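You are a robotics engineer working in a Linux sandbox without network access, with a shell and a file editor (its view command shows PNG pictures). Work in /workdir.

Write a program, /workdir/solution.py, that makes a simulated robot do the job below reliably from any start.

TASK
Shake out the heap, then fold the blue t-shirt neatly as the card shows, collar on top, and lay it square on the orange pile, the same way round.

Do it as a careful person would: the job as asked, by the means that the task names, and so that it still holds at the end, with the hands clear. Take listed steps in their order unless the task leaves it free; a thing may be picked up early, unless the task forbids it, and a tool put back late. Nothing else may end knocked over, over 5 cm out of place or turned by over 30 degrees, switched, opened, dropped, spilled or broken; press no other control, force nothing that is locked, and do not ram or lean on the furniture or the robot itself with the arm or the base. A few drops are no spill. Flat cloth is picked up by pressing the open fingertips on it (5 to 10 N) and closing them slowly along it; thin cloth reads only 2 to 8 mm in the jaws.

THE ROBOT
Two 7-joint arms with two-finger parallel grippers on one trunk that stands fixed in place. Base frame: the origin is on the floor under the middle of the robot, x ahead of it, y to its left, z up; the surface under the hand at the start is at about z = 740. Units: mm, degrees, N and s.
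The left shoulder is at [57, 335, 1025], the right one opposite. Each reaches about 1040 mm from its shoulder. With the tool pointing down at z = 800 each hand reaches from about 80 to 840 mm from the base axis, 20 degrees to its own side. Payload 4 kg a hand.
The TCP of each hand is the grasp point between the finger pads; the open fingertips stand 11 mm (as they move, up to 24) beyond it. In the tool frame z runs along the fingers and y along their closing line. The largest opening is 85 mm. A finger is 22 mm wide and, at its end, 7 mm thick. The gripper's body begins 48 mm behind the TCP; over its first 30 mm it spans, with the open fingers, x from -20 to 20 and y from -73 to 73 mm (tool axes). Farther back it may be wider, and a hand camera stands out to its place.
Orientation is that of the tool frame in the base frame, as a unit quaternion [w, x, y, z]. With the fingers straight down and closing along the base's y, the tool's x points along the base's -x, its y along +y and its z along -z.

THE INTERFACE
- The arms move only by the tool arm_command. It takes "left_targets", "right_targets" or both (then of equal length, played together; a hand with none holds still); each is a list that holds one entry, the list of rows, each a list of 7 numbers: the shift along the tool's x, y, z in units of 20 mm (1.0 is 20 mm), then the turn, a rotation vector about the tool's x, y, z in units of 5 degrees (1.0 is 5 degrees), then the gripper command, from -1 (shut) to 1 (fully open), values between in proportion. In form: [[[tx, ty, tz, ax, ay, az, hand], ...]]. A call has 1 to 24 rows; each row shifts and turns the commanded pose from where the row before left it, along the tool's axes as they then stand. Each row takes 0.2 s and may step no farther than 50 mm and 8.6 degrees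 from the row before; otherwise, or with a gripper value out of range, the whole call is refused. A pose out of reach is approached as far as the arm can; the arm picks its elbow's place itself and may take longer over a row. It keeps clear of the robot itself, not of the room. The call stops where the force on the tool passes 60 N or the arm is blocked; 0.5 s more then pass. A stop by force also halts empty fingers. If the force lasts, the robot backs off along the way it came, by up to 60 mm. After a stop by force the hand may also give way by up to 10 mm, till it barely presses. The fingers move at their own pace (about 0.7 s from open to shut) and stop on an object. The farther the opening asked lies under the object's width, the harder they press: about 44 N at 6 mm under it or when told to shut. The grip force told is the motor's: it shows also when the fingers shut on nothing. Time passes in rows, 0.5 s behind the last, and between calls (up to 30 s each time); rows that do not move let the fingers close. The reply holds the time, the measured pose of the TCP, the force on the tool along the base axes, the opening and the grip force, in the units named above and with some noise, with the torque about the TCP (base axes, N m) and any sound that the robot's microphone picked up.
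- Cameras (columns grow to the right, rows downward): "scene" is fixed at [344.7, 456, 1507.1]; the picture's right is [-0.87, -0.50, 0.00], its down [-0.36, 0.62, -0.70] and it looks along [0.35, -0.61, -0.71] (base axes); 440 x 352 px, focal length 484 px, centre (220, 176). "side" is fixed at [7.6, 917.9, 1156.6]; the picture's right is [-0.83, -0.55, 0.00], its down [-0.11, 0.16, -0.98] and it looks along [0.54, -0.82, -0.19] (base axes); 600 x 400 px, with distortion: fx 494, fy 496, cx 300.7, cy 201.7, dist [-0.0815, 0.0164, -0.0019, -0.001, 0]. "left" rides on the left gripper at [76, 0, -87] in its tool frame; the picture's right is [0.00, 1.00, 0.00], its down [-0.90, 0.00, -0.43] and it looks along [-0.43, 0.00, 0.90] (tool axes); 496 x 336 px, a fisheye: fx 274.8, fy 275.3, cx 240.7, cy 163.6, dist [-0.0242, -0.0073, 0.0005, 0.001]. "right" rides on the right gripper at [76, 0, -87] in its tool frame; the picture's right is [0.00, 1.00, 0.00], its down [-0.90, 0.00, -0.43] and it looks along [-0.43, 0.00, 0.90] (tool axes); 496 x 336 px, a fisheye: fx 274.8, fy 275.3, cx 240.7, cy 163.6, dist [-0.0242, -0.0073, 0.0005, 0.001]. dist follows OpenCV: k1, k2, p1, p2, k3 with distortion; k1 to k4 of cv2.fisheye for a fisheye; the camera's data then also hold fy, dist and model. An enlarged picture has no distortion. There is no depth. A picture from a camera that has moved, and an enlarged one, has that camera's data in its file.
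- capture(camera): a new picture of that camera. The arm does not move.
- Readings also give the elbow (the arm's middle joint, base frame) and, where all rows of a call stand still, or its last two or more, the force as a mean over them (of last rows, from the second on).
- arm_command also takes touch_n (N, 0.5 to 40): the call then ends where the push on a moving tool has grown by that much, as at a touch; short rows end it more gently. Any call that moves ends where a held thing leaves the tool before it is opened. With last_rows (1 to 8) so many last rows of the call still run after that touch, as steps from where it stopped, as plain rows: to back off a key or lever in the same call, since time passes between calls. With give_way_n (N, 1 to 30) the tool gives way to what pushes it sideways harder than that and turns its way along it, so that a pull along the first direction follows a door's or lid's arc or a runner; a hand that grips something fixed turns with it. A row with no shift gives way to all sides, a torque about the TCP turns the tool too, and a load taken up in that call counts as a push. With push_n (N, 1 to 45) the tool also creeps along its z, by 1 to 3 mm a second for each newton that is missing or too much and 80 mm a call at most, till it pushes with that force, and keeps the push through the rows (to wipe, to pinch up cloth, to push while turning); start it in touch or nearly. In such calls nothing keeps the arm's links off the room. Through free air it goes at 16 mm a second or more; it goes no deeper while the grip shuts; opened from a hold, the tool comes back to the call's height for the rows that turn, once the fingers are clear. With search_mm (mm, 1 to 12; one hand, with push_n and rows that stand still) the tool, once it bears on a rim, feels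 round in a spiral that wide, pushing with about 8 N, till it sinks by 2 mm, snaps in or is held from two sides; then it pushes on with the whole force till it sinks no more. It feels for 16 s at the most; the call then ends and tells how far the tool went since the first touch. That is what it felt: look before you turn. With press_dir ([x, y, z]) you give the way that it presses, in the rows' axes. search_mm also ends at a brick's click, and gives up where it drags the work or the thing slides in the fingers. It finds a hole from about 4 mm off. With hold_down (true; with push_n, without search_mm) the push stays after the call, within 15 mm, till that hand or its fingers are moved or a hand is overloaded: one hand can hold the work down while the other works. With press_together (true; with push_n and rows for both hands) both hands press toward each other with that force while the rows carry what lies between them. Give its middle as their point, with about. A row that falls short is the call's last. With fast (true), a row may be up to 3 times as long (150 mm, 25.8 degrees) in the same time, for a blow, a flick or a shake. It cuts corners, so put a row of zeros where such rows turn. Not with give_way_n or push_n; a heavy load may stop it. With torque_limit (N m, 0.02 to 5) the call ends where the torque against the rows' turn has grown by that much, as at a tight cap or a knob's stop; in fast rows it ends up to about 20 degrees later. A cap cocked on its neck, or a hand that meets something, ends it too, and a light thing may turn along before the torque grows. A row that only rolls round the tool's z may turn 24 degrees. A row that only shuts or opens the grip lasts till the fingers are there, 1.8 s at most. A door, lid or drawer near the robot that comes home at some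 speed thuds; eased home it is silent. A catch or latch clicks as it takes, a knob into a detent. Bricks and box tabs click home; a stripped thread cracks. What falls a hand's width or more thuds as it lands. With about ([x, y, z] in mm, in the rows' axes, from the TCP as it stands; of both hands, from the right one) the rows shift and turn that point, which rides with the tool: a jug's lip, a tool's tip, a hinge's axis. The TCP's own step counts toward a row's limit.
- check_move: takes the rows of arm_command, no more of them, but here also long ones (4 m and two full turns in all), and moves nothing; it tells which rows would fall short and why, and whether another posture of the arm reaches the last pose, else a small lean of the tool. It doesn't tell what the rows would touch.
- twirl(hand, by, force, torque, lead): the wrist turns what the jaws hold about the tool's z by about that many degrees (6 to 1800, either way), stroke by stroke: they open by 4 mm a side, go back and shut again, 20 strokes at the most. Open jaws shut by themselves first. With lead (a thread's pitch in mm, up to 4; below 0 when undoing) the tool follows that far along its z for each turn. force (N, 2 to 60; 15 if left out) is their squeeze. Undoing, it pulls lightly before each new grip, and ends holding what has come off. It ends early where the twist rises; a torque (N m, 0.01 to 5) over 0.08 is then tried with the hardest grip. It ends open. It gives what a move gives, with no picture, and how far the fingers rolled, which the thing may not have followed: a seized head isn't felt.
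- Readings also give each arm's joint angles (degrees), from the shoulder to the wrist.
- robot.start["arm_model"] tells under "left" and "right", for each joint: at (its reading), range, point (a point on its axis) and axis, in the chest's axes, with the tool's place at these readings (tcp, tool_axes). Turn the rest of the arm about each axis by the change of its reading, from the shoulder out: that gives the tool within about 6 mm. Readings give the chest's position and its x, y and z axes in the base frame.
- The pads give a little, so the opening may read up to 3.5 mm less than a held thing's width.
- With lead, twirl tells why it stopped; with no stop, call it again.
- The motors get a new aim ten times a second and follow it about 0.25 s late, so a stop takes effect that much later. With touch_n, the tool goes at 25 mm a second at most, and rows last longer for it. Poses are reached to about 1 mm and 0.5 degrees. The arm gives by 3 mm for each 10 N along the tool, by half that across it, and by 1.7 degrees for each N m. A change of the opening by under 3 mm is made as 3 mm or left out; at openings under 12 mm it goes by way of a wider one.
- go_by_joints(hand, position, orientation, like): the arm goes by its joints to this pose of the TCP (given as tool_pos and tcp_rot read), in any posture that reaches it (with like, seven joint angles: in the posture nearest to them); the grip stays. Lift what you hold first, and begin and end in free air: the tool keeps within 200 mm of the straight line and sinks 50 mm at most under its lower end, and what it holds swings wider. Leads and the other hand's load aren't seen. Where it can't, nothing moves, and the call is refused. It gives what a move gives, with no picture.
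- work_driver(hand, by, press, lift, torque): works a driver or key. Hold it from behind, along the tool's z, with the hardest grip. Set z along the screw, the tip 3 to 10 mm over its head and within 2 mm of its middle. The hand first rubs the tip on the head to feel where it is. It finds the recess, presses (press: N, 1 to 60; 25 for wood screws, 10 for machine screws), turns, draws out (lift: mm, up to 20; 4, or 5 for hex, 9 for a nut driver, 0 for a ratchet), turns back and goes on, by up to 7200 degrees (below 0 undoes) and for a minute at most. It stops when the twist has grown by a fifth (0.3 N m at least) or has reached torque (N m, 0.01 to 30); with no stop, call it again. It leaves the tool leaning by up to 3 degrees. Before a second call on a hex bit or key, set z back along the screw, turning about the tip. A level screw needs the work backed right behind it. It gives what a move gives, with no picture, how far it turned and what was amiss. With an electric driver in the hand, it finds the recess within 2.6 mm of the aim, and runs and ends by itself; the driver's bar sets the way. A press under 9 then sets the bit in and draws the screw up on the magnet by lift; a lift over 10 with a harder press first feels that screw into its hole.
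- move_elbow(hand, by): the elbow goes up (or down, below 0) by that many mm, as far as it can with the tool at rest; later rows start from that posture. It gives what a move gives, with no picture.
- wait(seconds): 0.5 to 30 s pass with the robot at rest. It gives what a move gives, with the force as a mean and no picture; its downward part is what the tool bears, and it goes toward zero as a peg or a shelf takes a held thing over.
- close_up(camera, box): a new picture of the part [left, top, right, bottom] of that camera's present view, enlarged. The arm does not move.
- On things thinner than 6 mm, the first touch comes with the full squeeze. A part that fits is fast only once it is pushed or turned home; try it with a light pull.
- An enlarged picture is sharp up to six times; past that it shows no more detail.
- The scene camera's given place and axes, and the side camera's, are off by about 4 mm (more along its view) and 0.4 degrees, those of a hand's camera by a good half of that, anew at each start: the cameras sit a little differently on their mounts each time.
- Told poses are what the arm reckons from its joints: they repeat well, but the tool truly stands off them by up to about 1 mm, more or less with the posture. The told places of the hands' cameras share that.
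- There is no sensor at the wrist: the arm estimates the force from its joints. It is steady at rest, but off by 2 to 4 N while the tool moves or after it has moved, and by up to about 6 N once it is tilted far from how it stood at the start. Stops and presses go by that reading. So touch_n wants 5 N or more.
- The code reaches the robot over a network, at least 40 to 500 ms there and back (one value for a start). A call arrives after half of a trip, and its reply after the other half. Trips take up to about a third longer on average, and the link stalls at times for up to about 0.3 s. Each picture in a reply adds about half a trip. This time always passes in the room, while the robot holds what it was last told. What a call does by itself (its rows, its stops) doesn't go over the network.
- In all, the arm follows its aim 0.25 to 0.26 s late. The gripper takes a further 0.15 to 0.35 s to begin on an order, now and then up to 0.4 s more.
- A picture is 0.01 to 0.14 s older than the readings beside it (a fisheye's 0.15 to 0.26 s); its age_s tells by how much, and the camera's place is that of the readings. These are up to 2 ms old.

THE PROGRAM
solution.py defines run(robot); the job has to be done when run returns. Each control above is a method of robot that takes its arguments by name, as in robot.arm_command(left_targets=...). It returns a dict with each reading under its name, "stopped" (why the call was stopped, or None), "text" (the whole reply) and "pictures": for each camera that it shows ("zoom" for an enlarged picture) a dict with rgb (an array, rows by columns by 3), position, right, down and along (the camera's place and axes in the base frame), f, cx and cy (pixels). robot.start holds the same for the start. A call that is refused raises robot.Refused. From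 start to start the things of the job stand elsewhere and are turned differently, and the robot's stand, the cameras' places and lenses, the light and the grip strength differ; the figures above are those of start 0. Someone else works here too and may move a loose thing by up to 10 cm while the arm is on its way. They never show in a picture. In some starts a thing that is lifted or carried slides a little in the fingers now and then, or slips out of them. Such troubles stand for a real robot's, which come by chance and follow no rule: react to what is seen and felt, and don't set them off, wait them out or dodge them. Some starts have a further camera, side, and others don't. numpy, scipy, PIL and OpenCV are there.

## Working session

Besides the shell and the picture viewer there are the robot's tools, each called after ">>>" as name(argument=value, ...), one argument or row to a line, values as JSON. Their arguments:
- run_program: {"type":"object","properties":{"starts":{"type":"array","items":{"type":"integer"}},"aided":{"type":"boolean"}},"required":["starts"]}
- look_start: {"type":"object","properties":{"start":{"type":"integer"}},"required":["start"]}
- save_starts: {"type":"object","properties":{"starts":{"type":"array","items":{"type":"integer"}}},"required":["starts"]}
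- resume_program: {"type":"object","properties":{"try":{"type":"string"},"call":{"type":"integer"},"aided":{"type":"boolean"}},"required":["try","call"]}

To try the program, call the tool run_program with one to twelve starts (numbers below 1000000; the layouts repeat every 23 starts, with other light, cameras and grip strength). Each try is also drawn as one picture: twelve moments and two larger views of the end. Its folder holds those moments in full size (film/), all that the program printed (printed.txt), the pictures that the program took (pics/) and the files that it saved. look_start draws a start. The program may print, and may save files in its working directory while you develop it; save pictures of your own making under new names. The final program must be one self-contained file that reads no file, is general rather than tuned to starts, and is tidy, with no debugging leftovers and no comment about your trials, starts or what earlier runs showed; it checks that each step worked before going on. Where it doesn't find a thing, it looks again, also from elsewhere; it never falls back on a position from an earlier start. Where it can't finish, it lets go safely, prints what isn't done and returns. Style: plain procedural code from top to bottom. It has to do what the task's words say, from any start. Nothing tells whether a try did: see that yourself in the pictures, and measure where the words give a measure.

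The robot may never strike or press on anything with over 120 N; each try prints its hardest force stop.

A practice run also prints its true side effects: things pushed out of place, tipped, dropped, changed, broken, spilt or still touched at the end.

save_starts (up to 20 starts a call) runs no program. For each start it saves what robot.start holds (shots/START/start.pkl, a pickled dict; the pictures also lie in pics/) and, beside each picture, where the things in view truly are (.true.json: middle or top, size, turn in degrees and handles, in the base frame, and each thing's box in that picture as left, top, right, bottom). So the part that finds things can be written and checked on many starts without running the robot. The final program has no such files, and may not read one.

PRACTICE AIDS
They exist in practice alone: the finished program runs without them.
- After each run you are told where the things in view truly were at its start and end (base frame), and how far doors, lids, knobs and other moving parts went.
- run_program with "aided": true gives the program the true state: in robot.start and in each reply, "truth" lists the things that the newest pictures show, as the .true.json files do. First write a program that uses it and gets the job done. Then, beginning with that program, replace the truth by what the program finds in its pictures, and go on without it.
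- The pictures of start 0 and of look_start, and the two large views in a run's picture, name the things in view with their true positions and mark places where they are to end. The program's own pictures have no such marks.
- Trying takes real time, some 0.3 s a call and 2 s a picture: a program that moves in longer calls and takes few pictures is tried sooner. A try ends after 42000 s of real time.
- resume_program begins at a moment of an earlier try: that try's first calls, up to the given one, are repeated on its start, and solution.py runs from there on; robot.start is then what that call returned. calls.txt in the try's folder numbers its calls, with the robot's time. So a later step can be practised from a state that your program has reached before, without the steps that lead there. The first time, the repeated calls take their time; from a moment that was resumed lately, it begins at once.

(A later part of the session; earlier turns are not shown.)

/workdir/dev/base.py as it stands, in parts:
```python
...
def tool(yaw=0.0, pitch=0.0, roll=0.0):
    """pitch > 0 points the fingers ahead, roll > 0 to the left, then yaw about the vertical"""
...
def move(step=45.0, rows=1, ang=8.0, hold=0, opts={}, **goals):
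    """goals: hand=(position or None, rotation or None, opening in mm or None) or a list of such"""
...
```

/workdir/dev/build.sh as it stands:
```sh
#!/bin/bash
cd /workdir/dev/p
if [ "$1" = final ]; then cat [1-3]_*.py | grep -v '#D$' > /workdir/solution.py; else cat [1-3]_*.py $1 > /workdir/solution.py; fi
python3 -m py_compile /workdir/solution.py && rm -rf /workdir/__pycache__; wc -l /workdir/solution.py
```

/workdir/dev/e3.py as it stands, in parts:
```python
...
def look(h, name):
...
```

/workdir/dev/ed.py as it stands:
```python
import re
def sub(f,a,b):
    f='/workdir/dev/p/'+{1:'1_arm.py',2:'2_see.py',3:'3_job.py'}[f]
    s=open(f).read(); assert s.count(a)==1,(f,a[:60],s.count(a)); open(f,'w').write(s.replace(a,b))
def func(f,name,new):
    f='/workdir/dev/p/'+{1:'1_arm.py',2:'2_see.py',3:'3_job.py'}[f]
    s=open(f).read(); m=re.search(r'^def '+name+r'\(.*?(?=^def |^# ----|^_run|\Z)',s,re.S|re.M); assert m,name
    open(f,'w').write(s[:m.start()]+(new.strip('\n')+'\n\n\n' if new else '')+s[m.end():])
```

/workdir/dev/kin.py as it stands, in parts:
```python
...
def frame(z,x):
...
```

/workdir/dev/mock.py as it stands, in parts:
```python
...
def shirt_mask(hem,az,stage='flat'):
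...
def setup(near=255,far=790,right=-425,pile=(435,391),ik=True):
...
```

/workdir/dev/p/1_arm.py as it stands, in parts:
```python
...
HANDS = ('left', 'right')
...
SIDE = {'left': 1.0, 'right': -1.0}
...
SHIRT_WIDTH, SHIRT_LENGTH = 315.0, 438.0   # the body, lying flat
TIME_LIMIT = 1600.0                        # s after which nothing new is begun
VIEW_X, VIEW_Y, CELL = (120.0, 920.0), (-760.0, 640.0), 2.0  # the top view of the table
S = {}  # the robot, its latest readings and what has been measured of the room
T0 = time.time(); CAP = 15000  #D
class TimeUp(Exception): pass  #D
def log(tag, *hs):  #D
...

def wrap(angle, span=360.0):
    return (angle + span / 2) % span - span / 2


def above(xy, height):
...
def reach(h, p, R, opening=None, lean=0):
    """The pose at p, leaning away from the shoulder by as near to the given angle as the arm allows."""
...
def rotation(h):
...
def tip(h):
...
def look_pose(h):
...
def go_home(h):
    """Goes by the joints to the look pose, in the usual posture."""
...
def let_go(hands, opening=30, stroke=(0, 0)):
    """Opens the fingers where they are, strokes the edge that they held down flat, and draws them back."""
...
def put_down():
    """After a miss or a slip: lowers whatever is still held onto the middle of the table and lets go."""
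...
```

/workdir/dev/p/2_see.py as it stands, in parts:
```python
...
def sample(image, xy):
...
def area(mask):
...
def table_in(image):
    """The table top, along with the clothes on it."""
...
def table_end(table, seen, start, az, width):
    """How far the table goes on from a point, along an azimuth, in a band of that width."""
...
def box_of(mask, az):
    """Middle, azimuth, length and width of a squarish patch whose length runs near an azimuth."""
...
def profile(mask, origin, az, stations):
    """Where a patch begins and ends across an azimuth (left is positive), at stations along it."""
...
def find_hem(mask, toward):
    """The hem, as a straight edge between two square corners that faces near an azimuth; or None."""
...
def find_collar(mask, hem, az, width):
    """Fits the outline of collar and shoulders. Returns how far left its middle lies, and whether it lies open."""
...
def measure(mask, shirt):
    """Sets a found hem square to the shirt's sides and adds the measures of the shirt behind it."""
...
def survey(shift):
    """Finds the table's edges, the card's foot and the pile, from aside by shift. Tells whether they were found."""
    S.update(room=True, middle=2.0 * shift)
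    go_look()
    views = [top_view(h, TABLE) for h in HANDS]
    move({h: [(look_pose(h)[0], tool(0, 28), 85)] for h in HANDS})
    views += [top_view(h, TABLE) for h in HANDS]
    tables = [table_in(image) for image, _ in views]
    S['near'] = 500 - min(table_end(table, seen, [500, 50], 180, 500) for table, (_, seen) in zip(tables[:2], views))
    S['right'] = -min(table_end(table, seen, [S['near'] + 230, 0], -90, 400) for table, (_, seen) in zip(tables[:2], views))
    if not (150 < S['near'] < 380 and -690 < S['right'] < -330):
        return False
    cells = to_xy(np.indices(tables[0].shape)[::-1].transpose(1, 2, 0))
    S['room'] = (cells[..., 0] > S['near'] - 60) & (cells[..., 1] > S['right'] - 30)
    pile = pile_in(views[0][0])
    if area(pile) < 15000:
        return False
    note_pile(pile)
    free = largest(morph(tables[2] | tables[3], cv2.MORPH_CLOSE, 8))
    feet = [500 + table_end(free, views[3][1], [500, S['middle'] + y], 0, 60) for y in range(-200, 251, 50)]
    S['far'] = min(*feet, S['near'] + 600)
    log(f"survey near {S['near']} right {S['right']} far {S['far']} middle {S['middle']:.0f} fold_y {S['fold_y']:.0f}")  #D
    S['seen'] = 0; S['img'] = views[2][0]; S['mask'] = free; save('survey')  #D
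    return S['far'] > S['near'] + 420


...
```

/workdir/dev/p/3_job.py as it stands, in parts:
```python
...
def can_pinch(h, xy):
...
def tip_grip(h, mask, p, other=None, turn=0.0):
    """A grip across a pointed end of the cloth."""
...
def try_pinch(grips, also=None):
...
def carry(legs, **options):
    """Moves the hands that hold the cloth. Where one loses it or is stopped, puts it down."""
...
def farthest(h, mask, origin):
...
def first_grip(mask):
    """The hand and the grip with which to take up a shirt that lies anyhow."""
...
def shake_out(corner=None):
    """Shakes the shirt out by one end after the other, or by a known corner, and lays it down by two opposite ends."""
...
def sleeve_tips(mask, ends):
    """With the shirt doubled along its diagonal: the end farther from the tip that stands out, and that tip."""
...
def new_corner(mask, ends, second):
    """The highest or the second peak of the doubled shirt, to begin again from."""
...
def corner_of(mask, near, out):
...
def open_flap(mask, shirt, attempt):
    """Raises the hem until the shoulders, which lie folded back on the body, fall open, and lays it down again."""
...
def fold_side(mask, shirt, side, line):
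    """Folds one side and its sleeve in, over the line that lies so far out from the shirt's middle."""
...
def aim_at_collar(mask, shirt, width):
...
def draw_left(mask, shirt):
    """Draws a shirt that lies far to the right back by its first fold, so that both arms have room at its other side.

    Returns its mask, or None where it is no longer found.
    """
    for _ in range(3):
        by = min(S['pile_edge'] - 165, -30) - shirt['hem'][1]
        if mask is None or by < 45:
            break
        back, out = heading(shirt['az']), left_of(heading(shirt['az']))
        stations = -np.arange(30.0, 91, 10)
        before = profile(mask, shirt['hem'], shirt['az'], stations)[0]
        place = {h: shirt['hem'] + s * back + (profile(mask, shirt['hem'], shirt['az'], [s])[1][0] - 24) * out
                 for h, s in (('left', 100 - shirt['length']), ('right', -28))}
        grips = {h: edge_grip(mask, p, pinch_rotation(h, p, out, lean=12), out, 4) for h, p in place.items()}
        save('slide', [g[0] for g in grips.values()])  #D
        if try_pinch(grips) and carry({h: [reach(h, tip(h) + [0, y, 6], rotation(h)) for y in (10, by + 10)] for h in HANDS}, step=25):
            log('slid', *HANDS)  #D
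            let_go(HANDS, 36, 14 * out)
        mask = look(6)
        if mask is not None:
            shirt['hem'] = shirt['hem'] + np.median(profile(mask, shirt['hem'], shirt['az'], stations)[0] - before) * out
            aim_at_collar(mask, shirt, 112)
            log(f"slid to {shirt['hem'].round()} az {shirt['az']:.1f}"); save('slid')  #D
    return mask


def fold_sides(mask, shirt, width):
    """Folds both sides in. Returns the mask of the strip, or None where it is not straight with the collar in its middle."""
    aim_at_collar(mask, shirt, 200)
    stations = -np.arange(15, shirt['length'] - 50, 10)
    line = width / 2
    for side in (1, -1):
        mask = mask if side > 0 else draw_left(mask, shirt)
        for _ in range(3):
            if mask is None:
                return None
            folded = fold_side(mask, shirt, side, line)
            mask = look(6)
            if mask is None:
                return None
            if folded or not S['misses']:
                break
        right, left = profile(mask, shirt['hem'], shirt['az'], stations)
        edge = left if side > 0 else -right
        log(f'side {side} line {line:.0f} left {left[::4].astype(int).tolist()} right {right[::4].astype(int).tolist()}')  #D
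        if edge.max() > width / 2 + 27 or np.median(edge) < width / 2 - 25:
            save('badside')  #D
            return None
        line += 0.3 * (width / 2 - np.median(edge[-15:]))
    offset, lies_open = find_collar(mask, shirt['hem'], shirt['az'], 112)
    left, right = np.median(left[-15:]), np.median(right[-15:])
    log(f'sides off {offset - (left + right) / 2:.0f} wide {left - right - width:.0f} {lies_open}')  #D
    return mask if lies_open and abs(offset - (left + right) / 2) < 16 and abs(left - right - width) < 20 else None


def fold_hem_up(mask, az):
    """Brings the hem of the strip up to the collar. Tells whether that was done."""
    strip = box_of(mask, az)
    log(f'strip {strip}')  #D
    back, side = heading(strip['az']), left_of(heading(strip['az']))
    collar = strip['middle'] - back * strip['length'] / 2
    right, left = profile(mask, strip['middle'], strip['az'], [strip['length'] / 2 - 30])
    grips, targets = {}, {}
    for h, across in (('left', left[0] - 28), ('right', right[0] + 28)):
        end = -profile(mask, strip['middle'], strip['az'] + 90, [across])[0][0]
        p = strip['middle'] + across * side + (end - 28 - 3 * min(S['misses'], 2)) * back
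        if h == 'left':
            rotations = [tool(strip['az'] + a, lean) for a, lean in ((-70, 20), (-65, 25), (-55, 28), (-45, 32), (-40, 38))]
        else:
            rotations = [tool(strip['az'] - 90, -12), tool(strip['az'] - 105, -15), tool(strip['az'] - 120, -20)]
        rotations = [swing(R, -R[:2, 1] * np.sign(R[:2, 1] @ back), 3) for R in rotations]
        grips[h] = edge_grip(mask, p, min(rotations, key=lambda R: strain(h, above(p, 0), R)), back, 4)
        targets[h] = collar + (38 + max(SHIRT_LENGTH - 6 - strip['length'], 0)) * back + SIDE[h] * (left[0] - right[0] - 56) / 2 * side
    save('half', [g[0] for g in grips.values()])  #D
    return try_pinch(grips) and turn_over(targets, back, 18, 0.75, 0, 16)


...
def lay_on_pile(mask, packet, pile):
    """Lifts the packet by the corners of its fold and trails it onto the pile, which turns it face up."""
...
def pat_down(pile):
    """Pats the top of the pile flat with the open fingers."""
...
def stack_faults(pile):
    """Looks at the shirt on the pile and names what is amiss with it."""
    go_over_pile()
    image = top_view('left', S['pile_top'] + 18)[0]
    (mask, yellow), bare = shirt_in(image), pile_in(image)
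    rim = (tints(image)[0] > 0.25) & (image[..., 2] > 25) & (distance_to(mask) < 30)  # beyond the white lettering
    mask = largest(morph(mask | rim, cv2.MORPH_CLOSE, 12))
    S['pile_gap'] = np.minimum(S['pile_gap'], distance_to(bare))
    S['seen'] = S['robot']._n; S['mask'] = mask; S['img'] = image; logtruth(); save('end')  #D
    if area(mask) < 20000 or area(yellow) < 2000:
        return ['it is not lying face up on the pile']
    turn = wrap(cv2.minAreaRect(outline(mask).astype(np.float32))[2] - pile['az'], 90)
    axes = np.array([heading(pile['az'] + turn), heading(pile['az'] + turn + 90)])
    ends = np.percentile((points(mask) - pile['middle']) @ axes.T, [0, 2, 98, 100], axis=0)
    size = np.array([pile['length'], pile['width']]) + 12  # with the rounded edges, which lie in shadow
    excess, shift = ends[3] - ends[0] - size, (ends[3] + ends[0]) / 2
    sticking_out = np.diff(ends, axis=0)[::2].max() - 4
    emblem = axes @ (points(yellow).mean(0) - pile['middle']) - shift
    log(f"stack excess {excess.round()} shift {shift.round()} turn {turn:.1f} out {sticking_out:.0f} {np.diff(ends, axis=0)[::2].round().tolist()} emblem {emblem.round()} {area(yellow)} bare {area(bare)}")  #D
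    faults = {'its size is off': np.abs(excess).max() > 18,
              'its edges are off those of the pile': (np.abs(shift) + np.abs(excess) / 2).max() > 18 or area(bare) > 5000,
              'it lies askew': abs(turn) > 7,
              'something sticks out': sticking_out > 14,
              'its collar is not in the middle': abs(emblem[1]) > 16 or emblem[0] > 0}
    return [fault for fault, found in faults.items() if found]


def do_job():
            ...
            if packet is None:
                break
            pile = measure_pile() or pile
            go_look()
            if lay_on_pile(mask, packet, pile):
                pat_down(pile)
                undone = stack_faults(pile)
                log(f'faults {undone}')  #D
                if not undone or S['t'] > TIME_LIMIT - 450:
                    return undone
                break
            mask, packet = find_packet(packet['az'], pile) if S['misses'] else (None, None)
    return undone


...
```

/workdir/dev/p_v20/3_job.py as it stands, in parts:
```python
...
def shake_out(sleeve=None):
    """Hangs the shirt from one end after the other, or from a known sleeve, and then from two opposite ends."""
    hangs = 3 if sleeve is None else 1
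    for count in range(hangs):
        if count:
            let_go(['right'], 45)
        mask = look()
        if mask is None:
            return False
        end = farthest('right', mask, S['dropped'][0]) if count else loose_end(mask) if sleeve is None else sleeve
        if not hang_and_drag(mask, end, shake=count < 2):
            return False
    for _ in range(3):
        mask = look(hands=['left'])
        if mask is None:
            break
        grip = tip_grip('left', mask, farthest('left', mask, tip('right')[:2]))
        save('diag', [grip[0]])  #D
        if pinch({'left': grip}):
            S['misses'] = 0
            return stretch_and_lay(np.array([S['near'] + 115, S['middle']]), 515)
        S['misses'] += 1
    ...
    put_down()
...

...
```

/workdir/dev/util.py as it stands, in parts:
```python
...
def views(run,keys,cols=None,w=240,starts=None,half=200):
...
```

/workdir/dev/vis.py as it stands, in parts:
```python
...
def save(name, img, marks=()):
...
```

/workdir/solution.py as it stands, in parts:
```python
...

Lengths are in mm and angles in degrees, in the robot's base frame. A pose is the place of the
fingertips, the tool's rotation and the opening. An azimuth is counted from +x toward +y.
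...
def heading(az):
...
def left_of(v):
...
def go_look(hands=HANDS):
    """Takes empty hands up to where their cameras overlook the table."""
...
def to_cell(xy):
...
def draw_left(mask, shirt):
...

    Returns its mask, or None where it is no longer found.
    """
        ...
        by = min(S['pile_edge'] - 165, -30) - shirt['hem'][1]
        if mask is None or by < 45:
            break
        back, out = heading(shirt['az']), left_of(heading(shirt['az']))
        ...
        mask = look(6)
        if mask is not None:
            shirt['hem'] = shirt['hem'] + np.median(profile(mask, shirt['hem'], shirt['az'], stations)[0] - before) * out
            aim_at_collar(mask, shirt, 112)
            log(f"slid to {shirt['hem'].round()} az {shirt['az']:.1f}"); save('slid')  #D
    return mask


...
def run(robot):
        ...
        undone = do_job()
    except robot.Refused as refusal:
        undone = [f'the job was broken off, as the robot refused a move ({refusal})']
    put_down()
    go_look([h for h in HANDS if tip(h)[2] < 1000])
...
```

View /tmp/a.png

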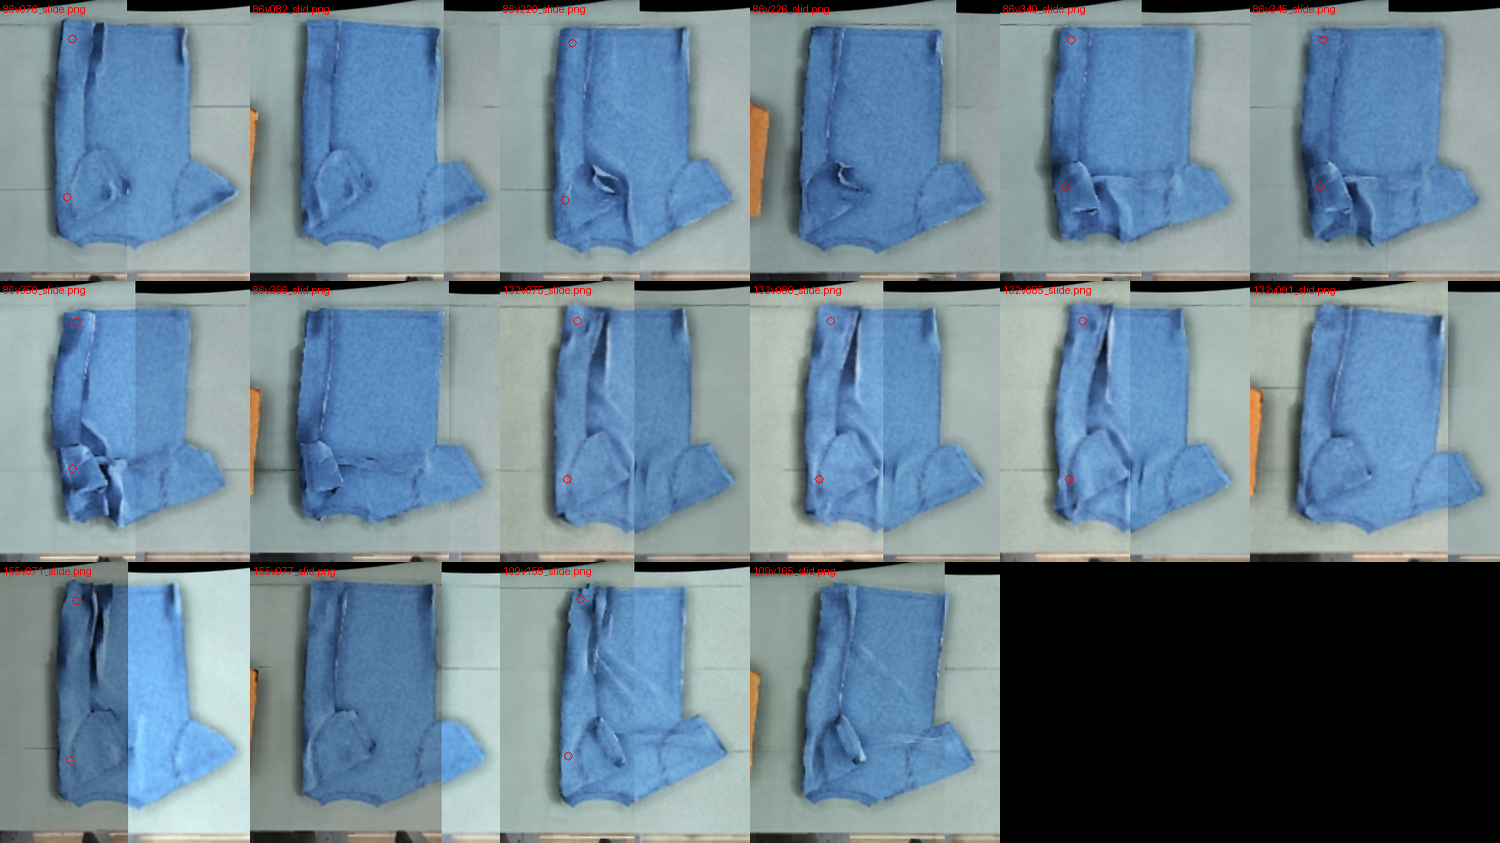

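```bash
cd /workdir/dev; cp -r p p_v26; python3 - <<'E'
from ed import *
sub(3,"""        place = {h: shirt['hem'] + s * back + (profile(mask, shirt['hem'], shirt['az'], [s])[1][0] - 24) * out
                 for h, s in (('left', 100 - shirt['length']), ('right', -28))}
""","""        place = {h: shirt['hem'] + s * back + (profile(mask, shirt['hem'], shirt['az'], [s])[1][0] - inset) * out
                 for h, s, inset in (('left', 100 - shirt['length'], 24), ('right', -28, 31 + 3 * min(S['misses'], 2)))}
""")
func(3,'fold_sides','''def fold_sides(mask, shirt, width):
    """Folds both sides in. Returns the mask of the strip, or None where it is not straight with the collar in its middle."""
    aim_at_collar(mask, shirt, 200)
    stations = -np.arange(15, shirt['length'] - 50, 10)
    for side in (1, -1):
        if side < 0:
            mask = draw_left(mask, shirt)
            go_home('right')  # with its elbow out, the right arm leaves room for the left hand under it
        for _ in range(3):
            if mask is None:
                return None
            folded = fold_side(mask, shirt, side, width / 2 - 4 * side)
            mask = look(6)
            if mask is None:
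                return None
            if folded or not S['misses']:
                break
        right, left = profile(mask, shirt['hem'], shirt['az'], stations)
        edge = left if side > 0 else -right
        log(f'side {side} left {left[::4].astype(int).tolist()} right {right[::4].astype(int).tolist()}')  #D
        if edge.max() > width / 2 + 27 or np.median(edge) < width / 2 - 28:
            save('badside')  #D
            return None
    offset, lies_open = find_collar(mask, shirt['hem'], shirt['az'], 112)
    left, right = np.median(left[-15:]), np.median(right[-15:])
    log(f'sides off {offset - (left + right) / 2:.0f} wide {left - right - width:.0f} {lies_open}')  #D
    return mask if lies_open and abs(offset - (left + right) / 2) < 14 and abs(left - right - width) < 20 else None
''')
sub(3,"""    faults = {'its size is off': np.abs(excess).max() > 18,
              'its edges are off those of the pile': (np.abs(shift) + np.abs(excess) / 2).max() > 18 or area(bare) > 5000,
              'it lies askew': abs(turn) > 7,
              'something sticks out': sticking_out > 14,
              'its collar is not in the middle': abs(emblem[1]) > 16 or emblem[0] > 0}
""","""    limit = 18 if S['t'] < TIME_LIMIT / 2 else 23  # well within the allowed 25 mm while there is time to fold it anew
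    faults = {'its size is off': np.abs(excess).max() > limit,
              'its edges are off those of the pile': (np.abs(shift) + np.abs(excess) / 2).max() > limit or area(bare) > 5000,
              'it lies askew': abs(turn) > 7,
              'something sticks out': sticking_out > 14,
              'its collar is not in the middle': abs(emblem[1]) > limit - 2 or emblem[0] > 0}
""")
sub(3,"if not undone or S['t'] > TIME_LIMIT - 450:","if not undone or S['t'] > TIME_LIMIT - 300:")
sub(1,"TIME_LIMIT = 1600.0","TIME_LIMIT = 1800.0")
sub(1,"CAP = 15000","CAP = 16000")
E
./build.sh; grep -h "sides off" ../runs/02[456]*/log.txt | awk '{print $6,$8}' | tr '\n' ';'; grep -h -A0 -E "side (1|-1) line" ../runs/02[456]*/log.txt | python3 -c "
import sys,re,numpy as np
a={1:[],-1:[]}
for l in sys.stdin:
    s=int(re.search(r'side (\S+)',l)[1]); ln=int(re.search(r'line (\d+)',l)[1]); L,R=[np.array(eval(x)) for x in re.findall(r'(\[[-\d, ]+\])',l)[-2:]]
    e=L if s>0 else -R; a[s].append([np.median(e)-ln,e.max()-ln,np.median(e[-4:])-ln])
for s in a: print(s,len(a[s]),np.percentile(a[s],[0,10,50,90,100],axis=0).round().tolist())
"
```

```text
1173 /workdir/solution.py
4 -11;-6 -13;6 -6;2 -11;-3 -10;2 -7;7 4;-9 -9;1 4;-8 3;-10 8;-2 2;-4 9;-10 -10;-4 -12;6 -3;-4 4;-14 -1;2 3;-2 -8;-6 2;-4 3;2 -4;-6 8;-12 -1;-4 4;-4 4;-7 5;-10 7;4 4;-1 1;1 2;-6 -10;-14 -14;-16 3;-8 1;-4 1;Traceback (most recent call last):
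  File "<string>", line 5, in <module>
    s=int(re.search(r'side (\S+)',l)[1]); ln=int(re.search(r'line (\d+)',l)[1]); L,R=[np.array(eval(x)) for x in re.findall(r'(\[[-\d, ]+\])',l)[-2:]]
          ~~~~~~~~~~~~~~~~~~~~~~~~~~^^^
TypeError: 'NoneType' object is not subscriptable
```

```bash
cd /workdir/dev; grep -h -E "side (1|-1) line" ../runs/02[456]*/log.txt | python3 -c "
import sys,re,numpy as np
a={1:[],-1:[]}
for l in sys.stdin:
    s=int(re.search(r'side (\S+)',l)[1]); ln=int(re.search(r'line (\d+)',l)[1]); L,R=[np.array(eval(x)) for x in re.findall(r'(\[[-\d, ]+\])',l)[-2:]]
    e=L if s>0 else -R; a[s].append([np.median(e)-ln,e.max()-ln,np.median(e[-4:])-ln])
for s in a: print(s,len(a[s]),np.percentile(a[s],[0,5,10,50,90,100],axis=0).round().tolist())
"; ls ../runs/02[456]*/v*bad* 2>/dev/null
```

```text
1 39 [[-17.0, -10.0, -13.0], [-10.0, -7.0, -9.0], [-9.0, -5.0, -8.0], [0.0, 5.0, 2.0], [7.0, 12.0, 8.0], [16.0, 18.0, 13.0]]
-1 39 [[-20.0, -15.0, -27.0], [-16.0, -10.0, -23.0], [-14.0, -6.0, -19.0], [-3.0, 0.0, -4.0], [3.0, 6.0, 3.0], [77.0, 144.0, 114.0]]
../runs/025_start63/v133_badside.png
../runs/025_start63/v239_badside.png
```

```bash
cd /workdir/dev; cat > /tmp/t.py <<'E'
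import sys; sys.path.insert(0,'/workdir/dev')
from mock import *
r=setup(pile=(435,190),ik=False); S['lost']=False
def half(hem,az):
    P=np.array([(0,85),(-420,90),(-438,60),(-430,0),(-438,-60),(-410,-150),(-338,-247),(-254,-203),(-261,-160),(0,-158)],float)
    xy=np.array(hem)+P@np.array([heading(az),left_of(heading(az))])
    m=np.zeros((400,700),np.uint8); cv2.fillPoly(m,[np.rint(to_cell(xy)*8).astype(np.int32)],1,shift=3); return m>0
sh=dict(hem=np.array([730.,-200]),az=0.,length=430)
Q=[half([730,-200],0),half([730,-65],1),shirt_mask([730,-65],1,'strip')]
def lk(*a,**k): go_look(); return Q.pop(0)
X.look=lk
print(fold_sides(shirt_mask([730,-200],0),sh,178) is not None)
E
python3 /tmp/t.py; ./build.sh final; cd ..; python3 -m pyflakes solution.py 2>&1 | head; awk 'length>125' solution.py | wc -l; awk '{print length}' solution.py | sort -n | tail -3; grep -n -E "log\(|save\(|truth|#D|import time|open\(" solution.py; sed -n '/^# -* spreading/,$p' solution.py | grep -n -E '#|"""' | cut -c1-170
```

```text
collar -2 misfit 3.9 slope 0.01
pinch
turned
side 1 left [85, 85, 87, 87, 87, 90, 90, 90, 90, 92] right [-158, -158, -158, -160, -160, -160, -203, -223, -245, -199]
pinch
slid
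collar -4 misfit 3.5 slope 0.01
slid to [729. -68.] az 0.8
home
pinch
turned
side -1 left [97, 95, 96, 96, 95, 96, 96, 95, 95, 94] right [-90, -92, -91, -91, -92, -92, -91, -92, -92, -93]
collar 0 misfit 3.6 slope -0.00
sides off -2 wide 9 True
True
1111 /workdir/solution.py
python3.13: No module named pyflakes
7
133
135
135
363:    level = np.log(cv2.GaussianBlur(image.astype(np.float32), (0, 0), blur) + 6)
1:# ---------------------------------------------------------------- spreading the shirt
8:    """The point at which fingers meet the cloth, on the table or on the pile."""
19:    """A grip across a pointed end of the cloth."""
29:    """A grip with one finger on the cloth at p and the other set down beyond the edge."""
48:    """Moves the hands that hold the cloth. Where one loses it or is stopped, puts it down."""
57:    """Pinches the shirt with one hand, shakes it as it hangs and draws it out across the table."""
84:    """The hand and the grip with which to take up a shirt that lies anyhow."""
100:    """Shakes the shirt out by one end after the other, or by a known corner, and lays it down by two opposite ends."""
130:    """The middle and the span of the two hands' grips, and the line between them as an azimuth."""
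136:    """Legs for both hands from stations of (middle, height, azimuth from right to left hand, span)."""
148:    """Stations on which hanging cloth trails out smoothly behind the hands."""
154:    """Lifts the cloth with both hands, draws it taut between them and lays it down toward the robot."""
169:    """With the shirt doubled between two ends: these ends, the outline and how much each point of it stands out."""
179:    """With the shirt doubled along its diagonal: the end farther from the tip that stands out, and that tip."""
186:    """The highest or the second peak of the doubled shirt, to begin again from."""
208:    """Where the middle of the hem lies for folding, with the collar toward the robot."""
213:    """Raises the hem until the shoulders, which lie folded back on the body, fall open, and lays it down again."""
223:    # The hem stays so low that the sleeves hardly leave the table, and leans the body over the fold instead.
236:    """Whether the shirt lies flat and face down. As time runs on, sleeves that are tucked in a little will do."""
244:    """Opens the doubled shirt by its sleeves until its hem shows.
247:    """
249:    lifts = 2 if np.linalg.norm(ends[0] - ends[1]) > 445 else 0  # a shorter fold is not the diagonal
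267:    """Brings the shirt to lie flat and face down, its collar toward the robot. Returns its mask and measures."""
268:    corner, in_vain = None, 0  # rounds in a row after which no hem showed
282:            # Which corner of the hem the right hand starts from decides which face comes to lie on top.
288:# ---------------------------------------------------------------- folding
291:    """Carries the pinched points on an arc to their targets and lets go."""
309:    """Folds one side and its sleeve in, over the line that lies so far out from the shirt's middle."""
324:    # The fold runs a little farther in at the hem, so that the lower half ends up hidden under the upper one.
335:    """Draws a shirt that lies far to the right back by its first fold, so that both arms have room at its other side.
338:    """
359:    """Folds both sides in. Returns the mask of the strip, or None where it is not straight with the collar in its middle."""
365:            go_home('right')  # with its elbow out, the right arm leaves room for the left hand under it
385:    """Brings the hem of the strip up to the collar. Tells whether that was done."""
405:    """The mask and box of the folded shirt, or None twice where it is not of about the pile's size."""
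416:    """Folds the flat shirt as the card shows. Returns the packet's mask and box, or None twice."""
427:# ---------------------------------------------------------------- stacking
430:    """Legs for both hands, close side by side, from stations of (middle, height, azimuth of the packet)."""
436:    """Lifts the packet by the corners of its fold and trails it onto the pile, which turns it face up."""
461:    """Pats the top of the pile flat with the open fingers."""
469:    """Looks at the shirt on the pile and names what is amiss with it."""
473:    rim = (tints(image)[0] > 0.25) & (image[..., 2] > 25) & (distance_to(mask) < 30)  # beyond the white lettering
481:    size = np.array([pile['length'], pile['width']]) + 12  # with the rounded edges, which lie in shadow
485:    limit = 18 if S['t'] < TIME_LIMIT / 2 else 23  # well within the allowed 25 mm while there is time to fold it anew
495:    """Returns what is not done."""
```

```bash
cd /workdir/dev; python3 - <<'E'
from ed import *
sub(1,'''Lengths are in mm and angles in degrees, in the robot's base frame.''','''1. The hand cameras find the table's edges and the pile; the pile's height is felt.
2. The shirt is shaken by one end after the other, opened out by its sleeves and laid flat, face down.
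3. Both sides and sleeves are folded in, then the hem is brought up to the collar.
4. The packet is trailed onto the pile, which turns it face up, and is patted flat.
Each step is checked in new pictures; a shirt that does not lie as it should is shaken out again.

Lengths are in mm and angles in degrees, in the robot's base frame.''')
sub(3,"""        if edge.max() > width / 2 + 27 or np.median(edge) < width / 2 - 28:
""","""        if edge.max() > width / 2 + 27 or np.median(edge) < width / 2 - 28 or edge[1:].min() < 0:
""")
sub(3,"""        if mask is not None:
            shirt['hem'] = shirt['hem'] + np.median(profile(mask, shirt['hem'], shirt['az'], stations)[0] - before) * out
            aim_at_collar(mask, shirt, 112)
            log(f"slid to {shirt['hem'].round()} az {shirt['az']:.1f}"); save('slid')  #D
    return mask
""","""        if mask is None:
            return None
        moved = profile(mask, shirt['hem'], shirt['az'], stations)[0] - before
        if np.ptp(moved) > 40 or not -40 < np.median(moved) < by + 40:
            return None
        shirt['hem'] = shirt['hem'] + np.median(moved) * out
        aim_at_collar(mask, shirt, 112)
        log(f"slid to {shirt['hem'].round()} az {shirt['az']:.1f}"); save('slid')  #D
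    return mask
""")
sub(3,"        if mask is None or by < 45:\n","        if by < 45:\n")
sub(3,"Returns its mask, or None where it is no longer found.","Returns its mask, or None where it has not come along straight.")
sub(3,"""    except robot.Refused as refusal:
        undone = [f'the job was broken off, as the robot refused a move ({refusal})']
""","""    except (robot.Refused, ValueError) as trouble:
        undone = [f'the shirt is not stacked, as a move was refused or a picture made no sense ({trouble})']
""")
E
./build.sh final; awk 'length>122 {print FILENAME": "FNR": "$0}' ../solution.py
```

```text
1121 /workdir/solution.py
../solution.py: 227:         if j[1] < -8 or j[5] < 0 or max(abs(j[2]), abs(j[4]), abs(j[6])) > 100 or np.linalg.norm(tip(h) - look_pose(h)[0]) > 20:
../solution.py: 251:         there = move({h: [(legs[h][-1][0] + [0, 0, z], None, 0) for z in (-1, 0, -1, 0, 0.5)] for h in grips}, pressing=True)
../solution.py: 410:     cells = start + steps[:, None, None] * heading(az) + np.arange(-width / 2, width / 2, 4)[:, None] * left_of(heading(az))
../solution.py: 454:     inside = sample(mask, origin + np.asarray(stations, float)[:, None, None] * heading(az) + across[:, None] * left_of(heading(az)))
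../solution.py: 521:     S['right'] = -min(table_end(table, seen, [S['near'] + 230, 0], -90, 400) for table, (_, seen) in zip(tables[:2], views))
../solution.py: 675:     score -= 1000 * ~can_pinch(h, edge) + np.maximum(edge[:, 0] - S['far'] + 30, 0) + 100 * (sample(S['pile_gap'], edge) < 60)
../solution.py: 685:         h, grip = ('right', tip_grip('right', mask, farthest('right', mask, S['dropped'][0]))) if count else first_grip(mask)
../solution.py: 753:     ends = [edge[np.argmin(np.linalg.norm(edge - end - side * 25 * along, axis=1) - pointed)] for end, side in zip(ends, (1, -1))]
../solution.py: 797:     places = {h: corner_of(mask, shirt['hem'] + SIDE[h] * side * SHIRT_WIDTH / 2, outs[h]) - inset * outs[h] for h in HANDS}
../solution.py: 929:         if try_pinch(grips) and carry({h: [reach(h, tip(h) + [0, y, 6], rotation(h)) for y in (10, by + 10)] for h in HANDS}, step=25):
../solution.py: 943:     """Folds both sides in. Returns the mask of the strip, or None where it is not straight with the collar in its middle."""
../solution.py: 979:             rotations = [tool(strip['az'] + a, lean) for a, lean in ((-70, 20), (-65, 25), (-55, 28), (-45, 32), (-40, 38))]
../solution.py: 984:         targets[h] = collar + (38 + max(SHIRT_LENGTH - 6 - strip['length'], 0)) * back + SIDE[h] * (left[0] - right[0] - 56) / 2 * side
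../solution.py: 1015:     return {h: [reach(h, above(p + SIDE[h] * span / 2 * heading(az + 90), z), tool(az + camera, lean)) for p, z, az in stations]
../solution.py: 1071:               'its edges are off those of the pile': (np.abs(shift) + np.abs(excess) / 2).max() > limit or area(bare) > 5000,
```

```bash
cd /workdir/dev; python3 - <<'E'
from ed import *
sub(1,"""        if j[1] < -8 or j[5] < 0 or max(abs(j[2]), abs(j[4]), abs(j[6])) > 100 or np.linalg.norm(tip(h) - look_pose(h)[0]) > 20:
""","""        twisted = j[1] < -8 or j[5] < 0 or max(abs(j[2]), abs(j[4]), abs(j[6])) > 100
        if twisted or np.linalg.norm(tip(h) - look_pose(h)[0]) > 20:
""")
sub(1,"""        there = move({h: [(legs[h][-1][0] + [0, 0, z], None, 0) for z in (-1, 0, -1, 0, 0.5)] for h in grips}, pressing=True)
""","""        legs = {h: [(legs[h][-1][0] + [0, 0, z], None, 0) for z in (-1, 0, -1, 0, 0.5)] for h in grips}
        there = move(legs, pressing=True)
""")
sub(2,"""    cells = start + steps[:, None, None] * heading(az) + np.arange(-width / 2, width / 2, 4)[:, None] * left_of(heading(az))
""","""    cells = lattice(start, az, steps, np.arange(-width / 2, width / 2, 4))
""")
sub(2,"""    inside = sample(mask, origin + np.asarray(stations, float)[:, None, None] * heading(az) + across[:, None] * left_of(heading(az)))
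""","""    inside = sample(mask, lattice(origin, az, np.asarray(stations, float), across))
""")
sub(1,"""def wrap(angle, span=360.0):""","""def lattice(origin, az, along, across):
    return origin + along[:, None, None] * heading(az) + across[:, None] * left_of(heading(az))


def wrap(angle, span=360.0):""")
sub(2,"""    S['near'] = 500 - min(table_end(table, seen, [500, 50], 180, 500) for table, (_, seen) in zip(tables[:2], views))
    S['right'] = -min(table_end(table, seen, [S['near'] + 230, 0], -90, 400) for table, (_, seen) in zip(tables[:2], views))
""","""    S['near'] = 500 - min(table_end(tables[k], views[k][1], [500, 50], 180, 500) for k in (0, 1))
    S['right'] = -min(table_end(tables[k], views[k][1], [S['near'] + 230, 0], -90, 400) for k in (0, 1))
""")
sub(3,"""    score -= 1000 * ~can_pinch(h, edge) + np.maximum(edge[:, 0] - S['far'] + 30, 0) + 100 * (sample(S['pile_gap'], edge) < 60)
""","""    score -= np.maximum(edge[:, 0] - S['far'] + 30, 0) + 100 * (sample(S['pile_gap'], edge) < 60)
    score -= 1000 * ~can_pinch(h, edge)
""")
sub(3,"""        h, grip = ('right', tip_grip('right', mask, farthest('right', mask, S['dropped'][0]))) if count else first_grip(mask)
""","""        if count:
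            h, grip = 'right', tip_grip('right', mask, farthest('right', mask, S['dropped'][0]))
        else:
            h, grip = first_grip(mask)
""")
sub(3,"""    ends = [edge[np.argmin(np.linalg.norm(edge - end - side * 25 * along, axis=1) - pointed)] for end, side in zip(ends, (1, -1))]
""","""    beyond = ends[0] + 25 * along, ends[1] - 25 * along
    ends = [edge[np.argmin(np.linalg.norm(edge - p, axis=1) - pointed)] for p in beyond]
""")
sub(3,"""    places = {h: corner_of(mask, shirt['hem'] + SIDE[h] * side * SHIRT_WIDTH / 2, outs[h]) - inset * outs[h] for h in HANDS}
""","""    corners = {h: corner_of(mask, shirt['hem'] + SIDE[h] * side * SHIRT_WIDTH / 2, outs[h]) for h in HANDS}
    places = {h: corners[h] - inset * outs[h] for h in HANDS}
""")
sub(3,"""        if try_pinch(grips) and carry({h: [reach(h, tip(h) + [0, y, 6], rotation(h)) for y in (10, by + 10)] for h in HANDS}, step=25):
            log('slid', *HANDS)  #D
            let_go(HANDS, 36, 14 * out)
""","""        if try_pinch(grips):
            legs = {h: [reach(h, tip(h) + [0, y, 6], rotation(h)) for y in (10, by + 10)] for h in HANDS}
            if carry(legs, step=25):
                log('slid', *HANDS)  #D
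                let_go(HANDS, 36, 14 * out)
""")
sub(3,"Folds both sides in. Returns the mask of the strip, or None where it is not straight with the collar in its middle.","Folds both sides in. Returns the strip's mask, or None where it is crooked or the collar is off its middle.")
sub(3,"""            rotations = [tool(strip['az'] + a, lean) for a, lean in ((-70, 20), (-65, 25), (-55, 28), (-45, 32), (-40, 38))]
        else:
            rotations = [tool(strip['az'] - 90, -12), tool(strip['az'] - 105, -15), tool(strip['az'] - 120, -20)]
""","""            choices = (-70, 20), (-65, 25), (-55, 28), (-45, 32), (-40, 38)
        else:
            choices = (-90, -12), (-105, -15), (-120, -20)
        rotations = [tool(strip['az'] + camera, lean) for camera, lean in choices]
""")
sub(3,"""        targets[h] = collar + (38 + max(SHIRT_LENGTH - 6 - strip['length'], 0)) * back + SIDE[h] * (left[0] - right[0] - 56) / 2 * side
""","""        targets[h] = goal + SIDE[h] * (left[0] - right[0] - 56) / 2 * side
""")
sub(3,"""    collar = strip['middle'] - back * strip['length'] / 2
""","""    collar = strip['middle'] - back * strip['length'] / 2
    goal = collar + (38 + max(SHIRT_LENGTH - 6 - strip['length'], 0)) * back
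""")
sub(3,"""    return {h: [reach(h, above(p + SIDE[h] * span / 2 * heading(az + 90), z), tool(az + camera, lean)) for p, z, az in stations]
""","""    return {h: [reach(h, above(p + SIDE[h] * span / 2 * heading(az + 90), z), tool(az + camera, lean))
                for p, z, az in stations]
""")
sub(3,"""              'its edges are off those of the pile': (np.abs(shift) + np.abs(excess) / 2).max() > limit or area(bare) > 5000,
""","""              'its edges are off': (np.abs(shift) + np.abs(excess) / 2).max() > limit or area(bare) > 5000,
""")
E
./build.sh; python3 /tmp/t.py | tail -3
cat > /tmp/t2.py <<'E'
# replays the whole job on the mock robot with synthetic masks, to catch slips of the pen
import sys; sys.path.insert(0,'/workdir/dev')
from mock import *
import pickle
r=setup(pile=(435,391),ik=False); S['lost']=False
d='/workdir/runs/026_start83'
fs=sorted(glob.glob(d+'/v*.png')); print([os.path.basename(f) for f in fs])
Q=[np.array(Image.open(d+'/m'+os.path.basename(f)[1:4]+'.png'))>0 for f in fs if 'survey' not in f]
def lk(*a,**k):
    go_look(); return Q.pop(0)
X.look=lk
m=Q[0]; print(first_grip(m)[0]); print(shake_out(), S['dropped'])
print(new_corner(Q[0],S['dropped'],0),new_corner(Q[0],S['dropped'],1),sleeve_tips(Q[0],S['dropped']))
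sh=measure(shirt_mask([730,0],0,'d'),find_hem(shirt_mask([730,0],0,'d'),0)); print(open_flap(shirt_mask([730,0],0,'d'),sh,0))
print(fold_hem_up(shirt_mask([730,0],0,'strip'),0))
pk=box_of(shirt_mask([730,0],0,'packet'),0); pile=dict(middle=np.array([435,391.]),az=3,length=218,width=178)
print(lay_on_pile(shirt_mask([730,0],0,'packet'),pk,pile)); pat_down(pile)
im=np.array(Image.open([f for f in fs if 'end' in f][0]).convert('RGB')); X.top_view=lambda *a:(im,np.ones(im.shape[:2],bool))
pile['middle']=np.array([446,298.]);pile['az']=-5; print(stack_faults(pile))
sv=np.array(Image.open(fs[0]).convert('RGB')); print(table_end(table_in(sv),sv.sum(2)>0,[500,50],0,60))
move({h:[(above((500,100*SIDE[h]),200),tool(0),0 if h=='right' else 30)] for h in HANDS}); put_down(); print(tip('left').round(),tip('right').round())
E
python3 /tmp/t2.py 2>&1 | cut -c1-260
```

```text
1200 /workdir/solution.py
collar 0 misfit 3.6 slope -0.00
sides off -2 wide 9 True
True
['v000_survey.png', 'v015_tail.png', 'v023_tail.png', 'v031_tail.png', 'v038_diag.png', 'v046_pair.png', 'v054_flap.png', 'v061_opened.png', 'v061_side.png', 'v067_slide.png', 'v073_side.png', 'v073_slid.png', 'v079_half.png', 'v085_carry.png', 'v099_end.png']
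right
pinch
hang
pinch
hang
pinch
hang
pinch
put_down
False [array([600.22317477, -57.84300698])]
Traceback (most recent call last):
  File "/tmp/t2.py", line 13, in <module>
    print(new_corner(Q[0],S['dropped'],0),new_corner(Q[0],S['dropped'],1),sleeve_tips(Q[0],S['dropped']))
          ~~~~~~~~~~^^^^^^^^^^^^^^^^^^^^^
  File "/workdir/solution.py", line 812, in new_corner
    _, edge, score = peaks(mask, ends)
                     ~~~~~^^^^^^^^^^^^
  File "/workdir/solution.py", line 796, in peaks
    along, pointed = unit(ends[0] - ends[1]), protrusion(mask, edge)
                                    ~~~~^^^
IndexError: list index out of range
```

```bash
cd /workdir/dev; sed -i "s/    go_look(); return Q.pop(0)/    go_look(k.get('hands',HANDS)); return Q.pop(0)/" /tmp/t2.py; python3 /tmp/t2.py 2>&1 | cut -c1-260 | tail -32
```

```text
['v000_survey.png', 'v015_tail.png', 'v023_tail.png', 'v031_tail.png', 'v038_diag.png', 'v046_pair.png', 'v054_flap.png', 'v061_opened.png', 'v061_side.png', 'v067_slide.png', 'v073_side.png', 'v073_slid.png', 'v079_half.png', 'v085_carry.png', 'v099_end.png']
right
pinch
hang
pinch
hang
pinch
hang
pinch
stretched
laid
True [array([369.99998225, 185.00004204]), array([ 369.99978874, -305.99973009])]
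[598. -78.] [ 540. -228.] (array([ 384., -354.]), array([598., -78.]))
hem misfit 2.7 az 0.0
measure hem=[730.0, -0.0] az=0.0 misfit=3.0 length=319.0 hem_waves=0.0 side_waves=12.0 shoulders=[319.0, 319.0] sleeves=[249.0, 249.0] face_up=False
pinch
beyond 126 extra 17
laid
True
strip {'middle': array([513.,  -1.]), 'az': np.float64(0.0), 'length': np.float64(436.0), 'width': np.float64(186.0)}
pinch
turned
True
pinch
over
down
True
stack excess [7. 0.] shift [2. 6.] turn 0.4 out 8 [[9.0, 6.0], [11.0, 12.0]] emblem [-27.  -9.] 3700.0 bare 0.0
[]
270.0
put_down
[ 400.  570. 1150.] [ 485. -170.  818.]
```

```bash
cd /workdir/dev; ./build.sh final; cp -r p p_v27; cd ..; cp solution.py dev/final_v27.py; awk 'length>122' solution.py | wc -l; cat -s solution.py | wc -l; python3 - <<'E'
import ast,builtins,re
src=open('/workdir/solution.py').read(); t=ast.parse(src)
defs={n.name for n in t.body if isinstance(n,ast.FunctionDef)}
used={n.id for n in ast.walk(t) if isinstance(n,ast.Name) and isinstance(n.ctx,ast.Load)}
stored={n.id for n in ast.walk(t) if isinstance(n,ast.Name) and isinstance(n.ctx,ast.Store)}|{a.arg for n in ast.walk(t) if isinstance(n,ast.arguments) for a in n.args+[x for x in (n.kwarg,n.vararg) if x]}
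print('unused defs',defs-used,'undefined',used-defs-stored-set(dir(builtins)),'unused vars',stored-used)
print(re.findall(r'\n{4,}',src), repr(src[-120:]))
E
sed -n 1,36p solution.py
```

```text
1138 /workdir/solution.py
0
1041
unused defs {'run'} undefined {'trouble', 'cv2', 'np', 'Rotation'} unused vars {'_'}
[] " < 1000])\n    print('Not done: ' + '; '.join(undone) + '.' if undone else 'The shirt is folded and lies on the pile.')\n\n"
"""Shakes out the blue t-shirt, folds it as the card shows and lays it on the orange pile.

1. The hand cameras find the table's edges and the pile; the pile's height is felt.
2. The shirt is shaken by one end after the other, opened out by its sleeves and laid flat, face down.
3. Both sides and sleeves are folded in, then the hem is brought up to the collar.
4. The packet is trailed onto the pile, which turns it face up, and is patted flat.
Each step is checked in new pictures; a shirt that does not lie as it should is shaken out again.

Lengths are in mm and angles in degrees, in the robot's base frame. A pose is the place of the
fingertips, the tool's rotation and the opening. An azimuth is counted from +x toward +y.
"""
import cv2
import numpy as np
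from scipy.spatial.transform import Rotation

HANDS = ('left', 'right')
OTHER = {'left': 'right', 'right': 'left'}
SIDE = {'left': 1.0, 'right': -1.0}
SHOULDER = {h: np.array([60.0, 335.0 * SIDE[h], 1025.0]) for h in HANDS}
UPPER_ARM, FOREARM, HAND = 421.0, 314.0, 333.5
TIP = 24.0                                # the shut fingertips stand this far beyond the TCP
HULL = np.array([[x, side * y, z] for x, y, z in ((122, 25, -95), (122, 25, -135), (25, 75, -75), (-25, 75, -75))
                 for side in (-1, 1)])    # the outermost points of a hand and its camera, from the fingertips
POSTURE = [10, 15, -20, 55, 10, 100, -20]  # elbow up, hand camera on the far side
SIDE_BY_SIDE = {'left': (70, -12), 'right': (85, 25)}  # camera side and lean of hands that carry the packet
TABLE = 740.0
SHIRT_WIDTH, SHIRT_LENGTH = 315.0, 438.0   # the body, lying flat
TIME_LIMIT = 1800.0                        # s after which nothing new is begun
VIEW_X, VIEW_Y, CELL = (120.0, 920.0), (-760.0, 640.0), 2.0  # the top view of the table

S = {}  # the robot, its latest readings and what has been measured of the room


# ---------------------------------------------------------------- geometry

def unit(v):
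```

```bash
cd /workdir; sed -i '${/^$/d}' solution.py; cp solution.py dev/final_v27.py; tail -c 200 solution.py; python3 -c "import ast;ast.parse(open('/workdir/solution.py').read())"; md5sum solution.py
```

```text
 no sense ({trouble})']
    put_down()
    go_look([h for h in HANDS if tip(h)[2] < 1000])
    print('Not done: ' + '; '.join(undone) + '.' if undone else 'The shirt is folded and lies on the pile.')
4e16a5964eeae747fe5659266d3021e2  solution.py
```

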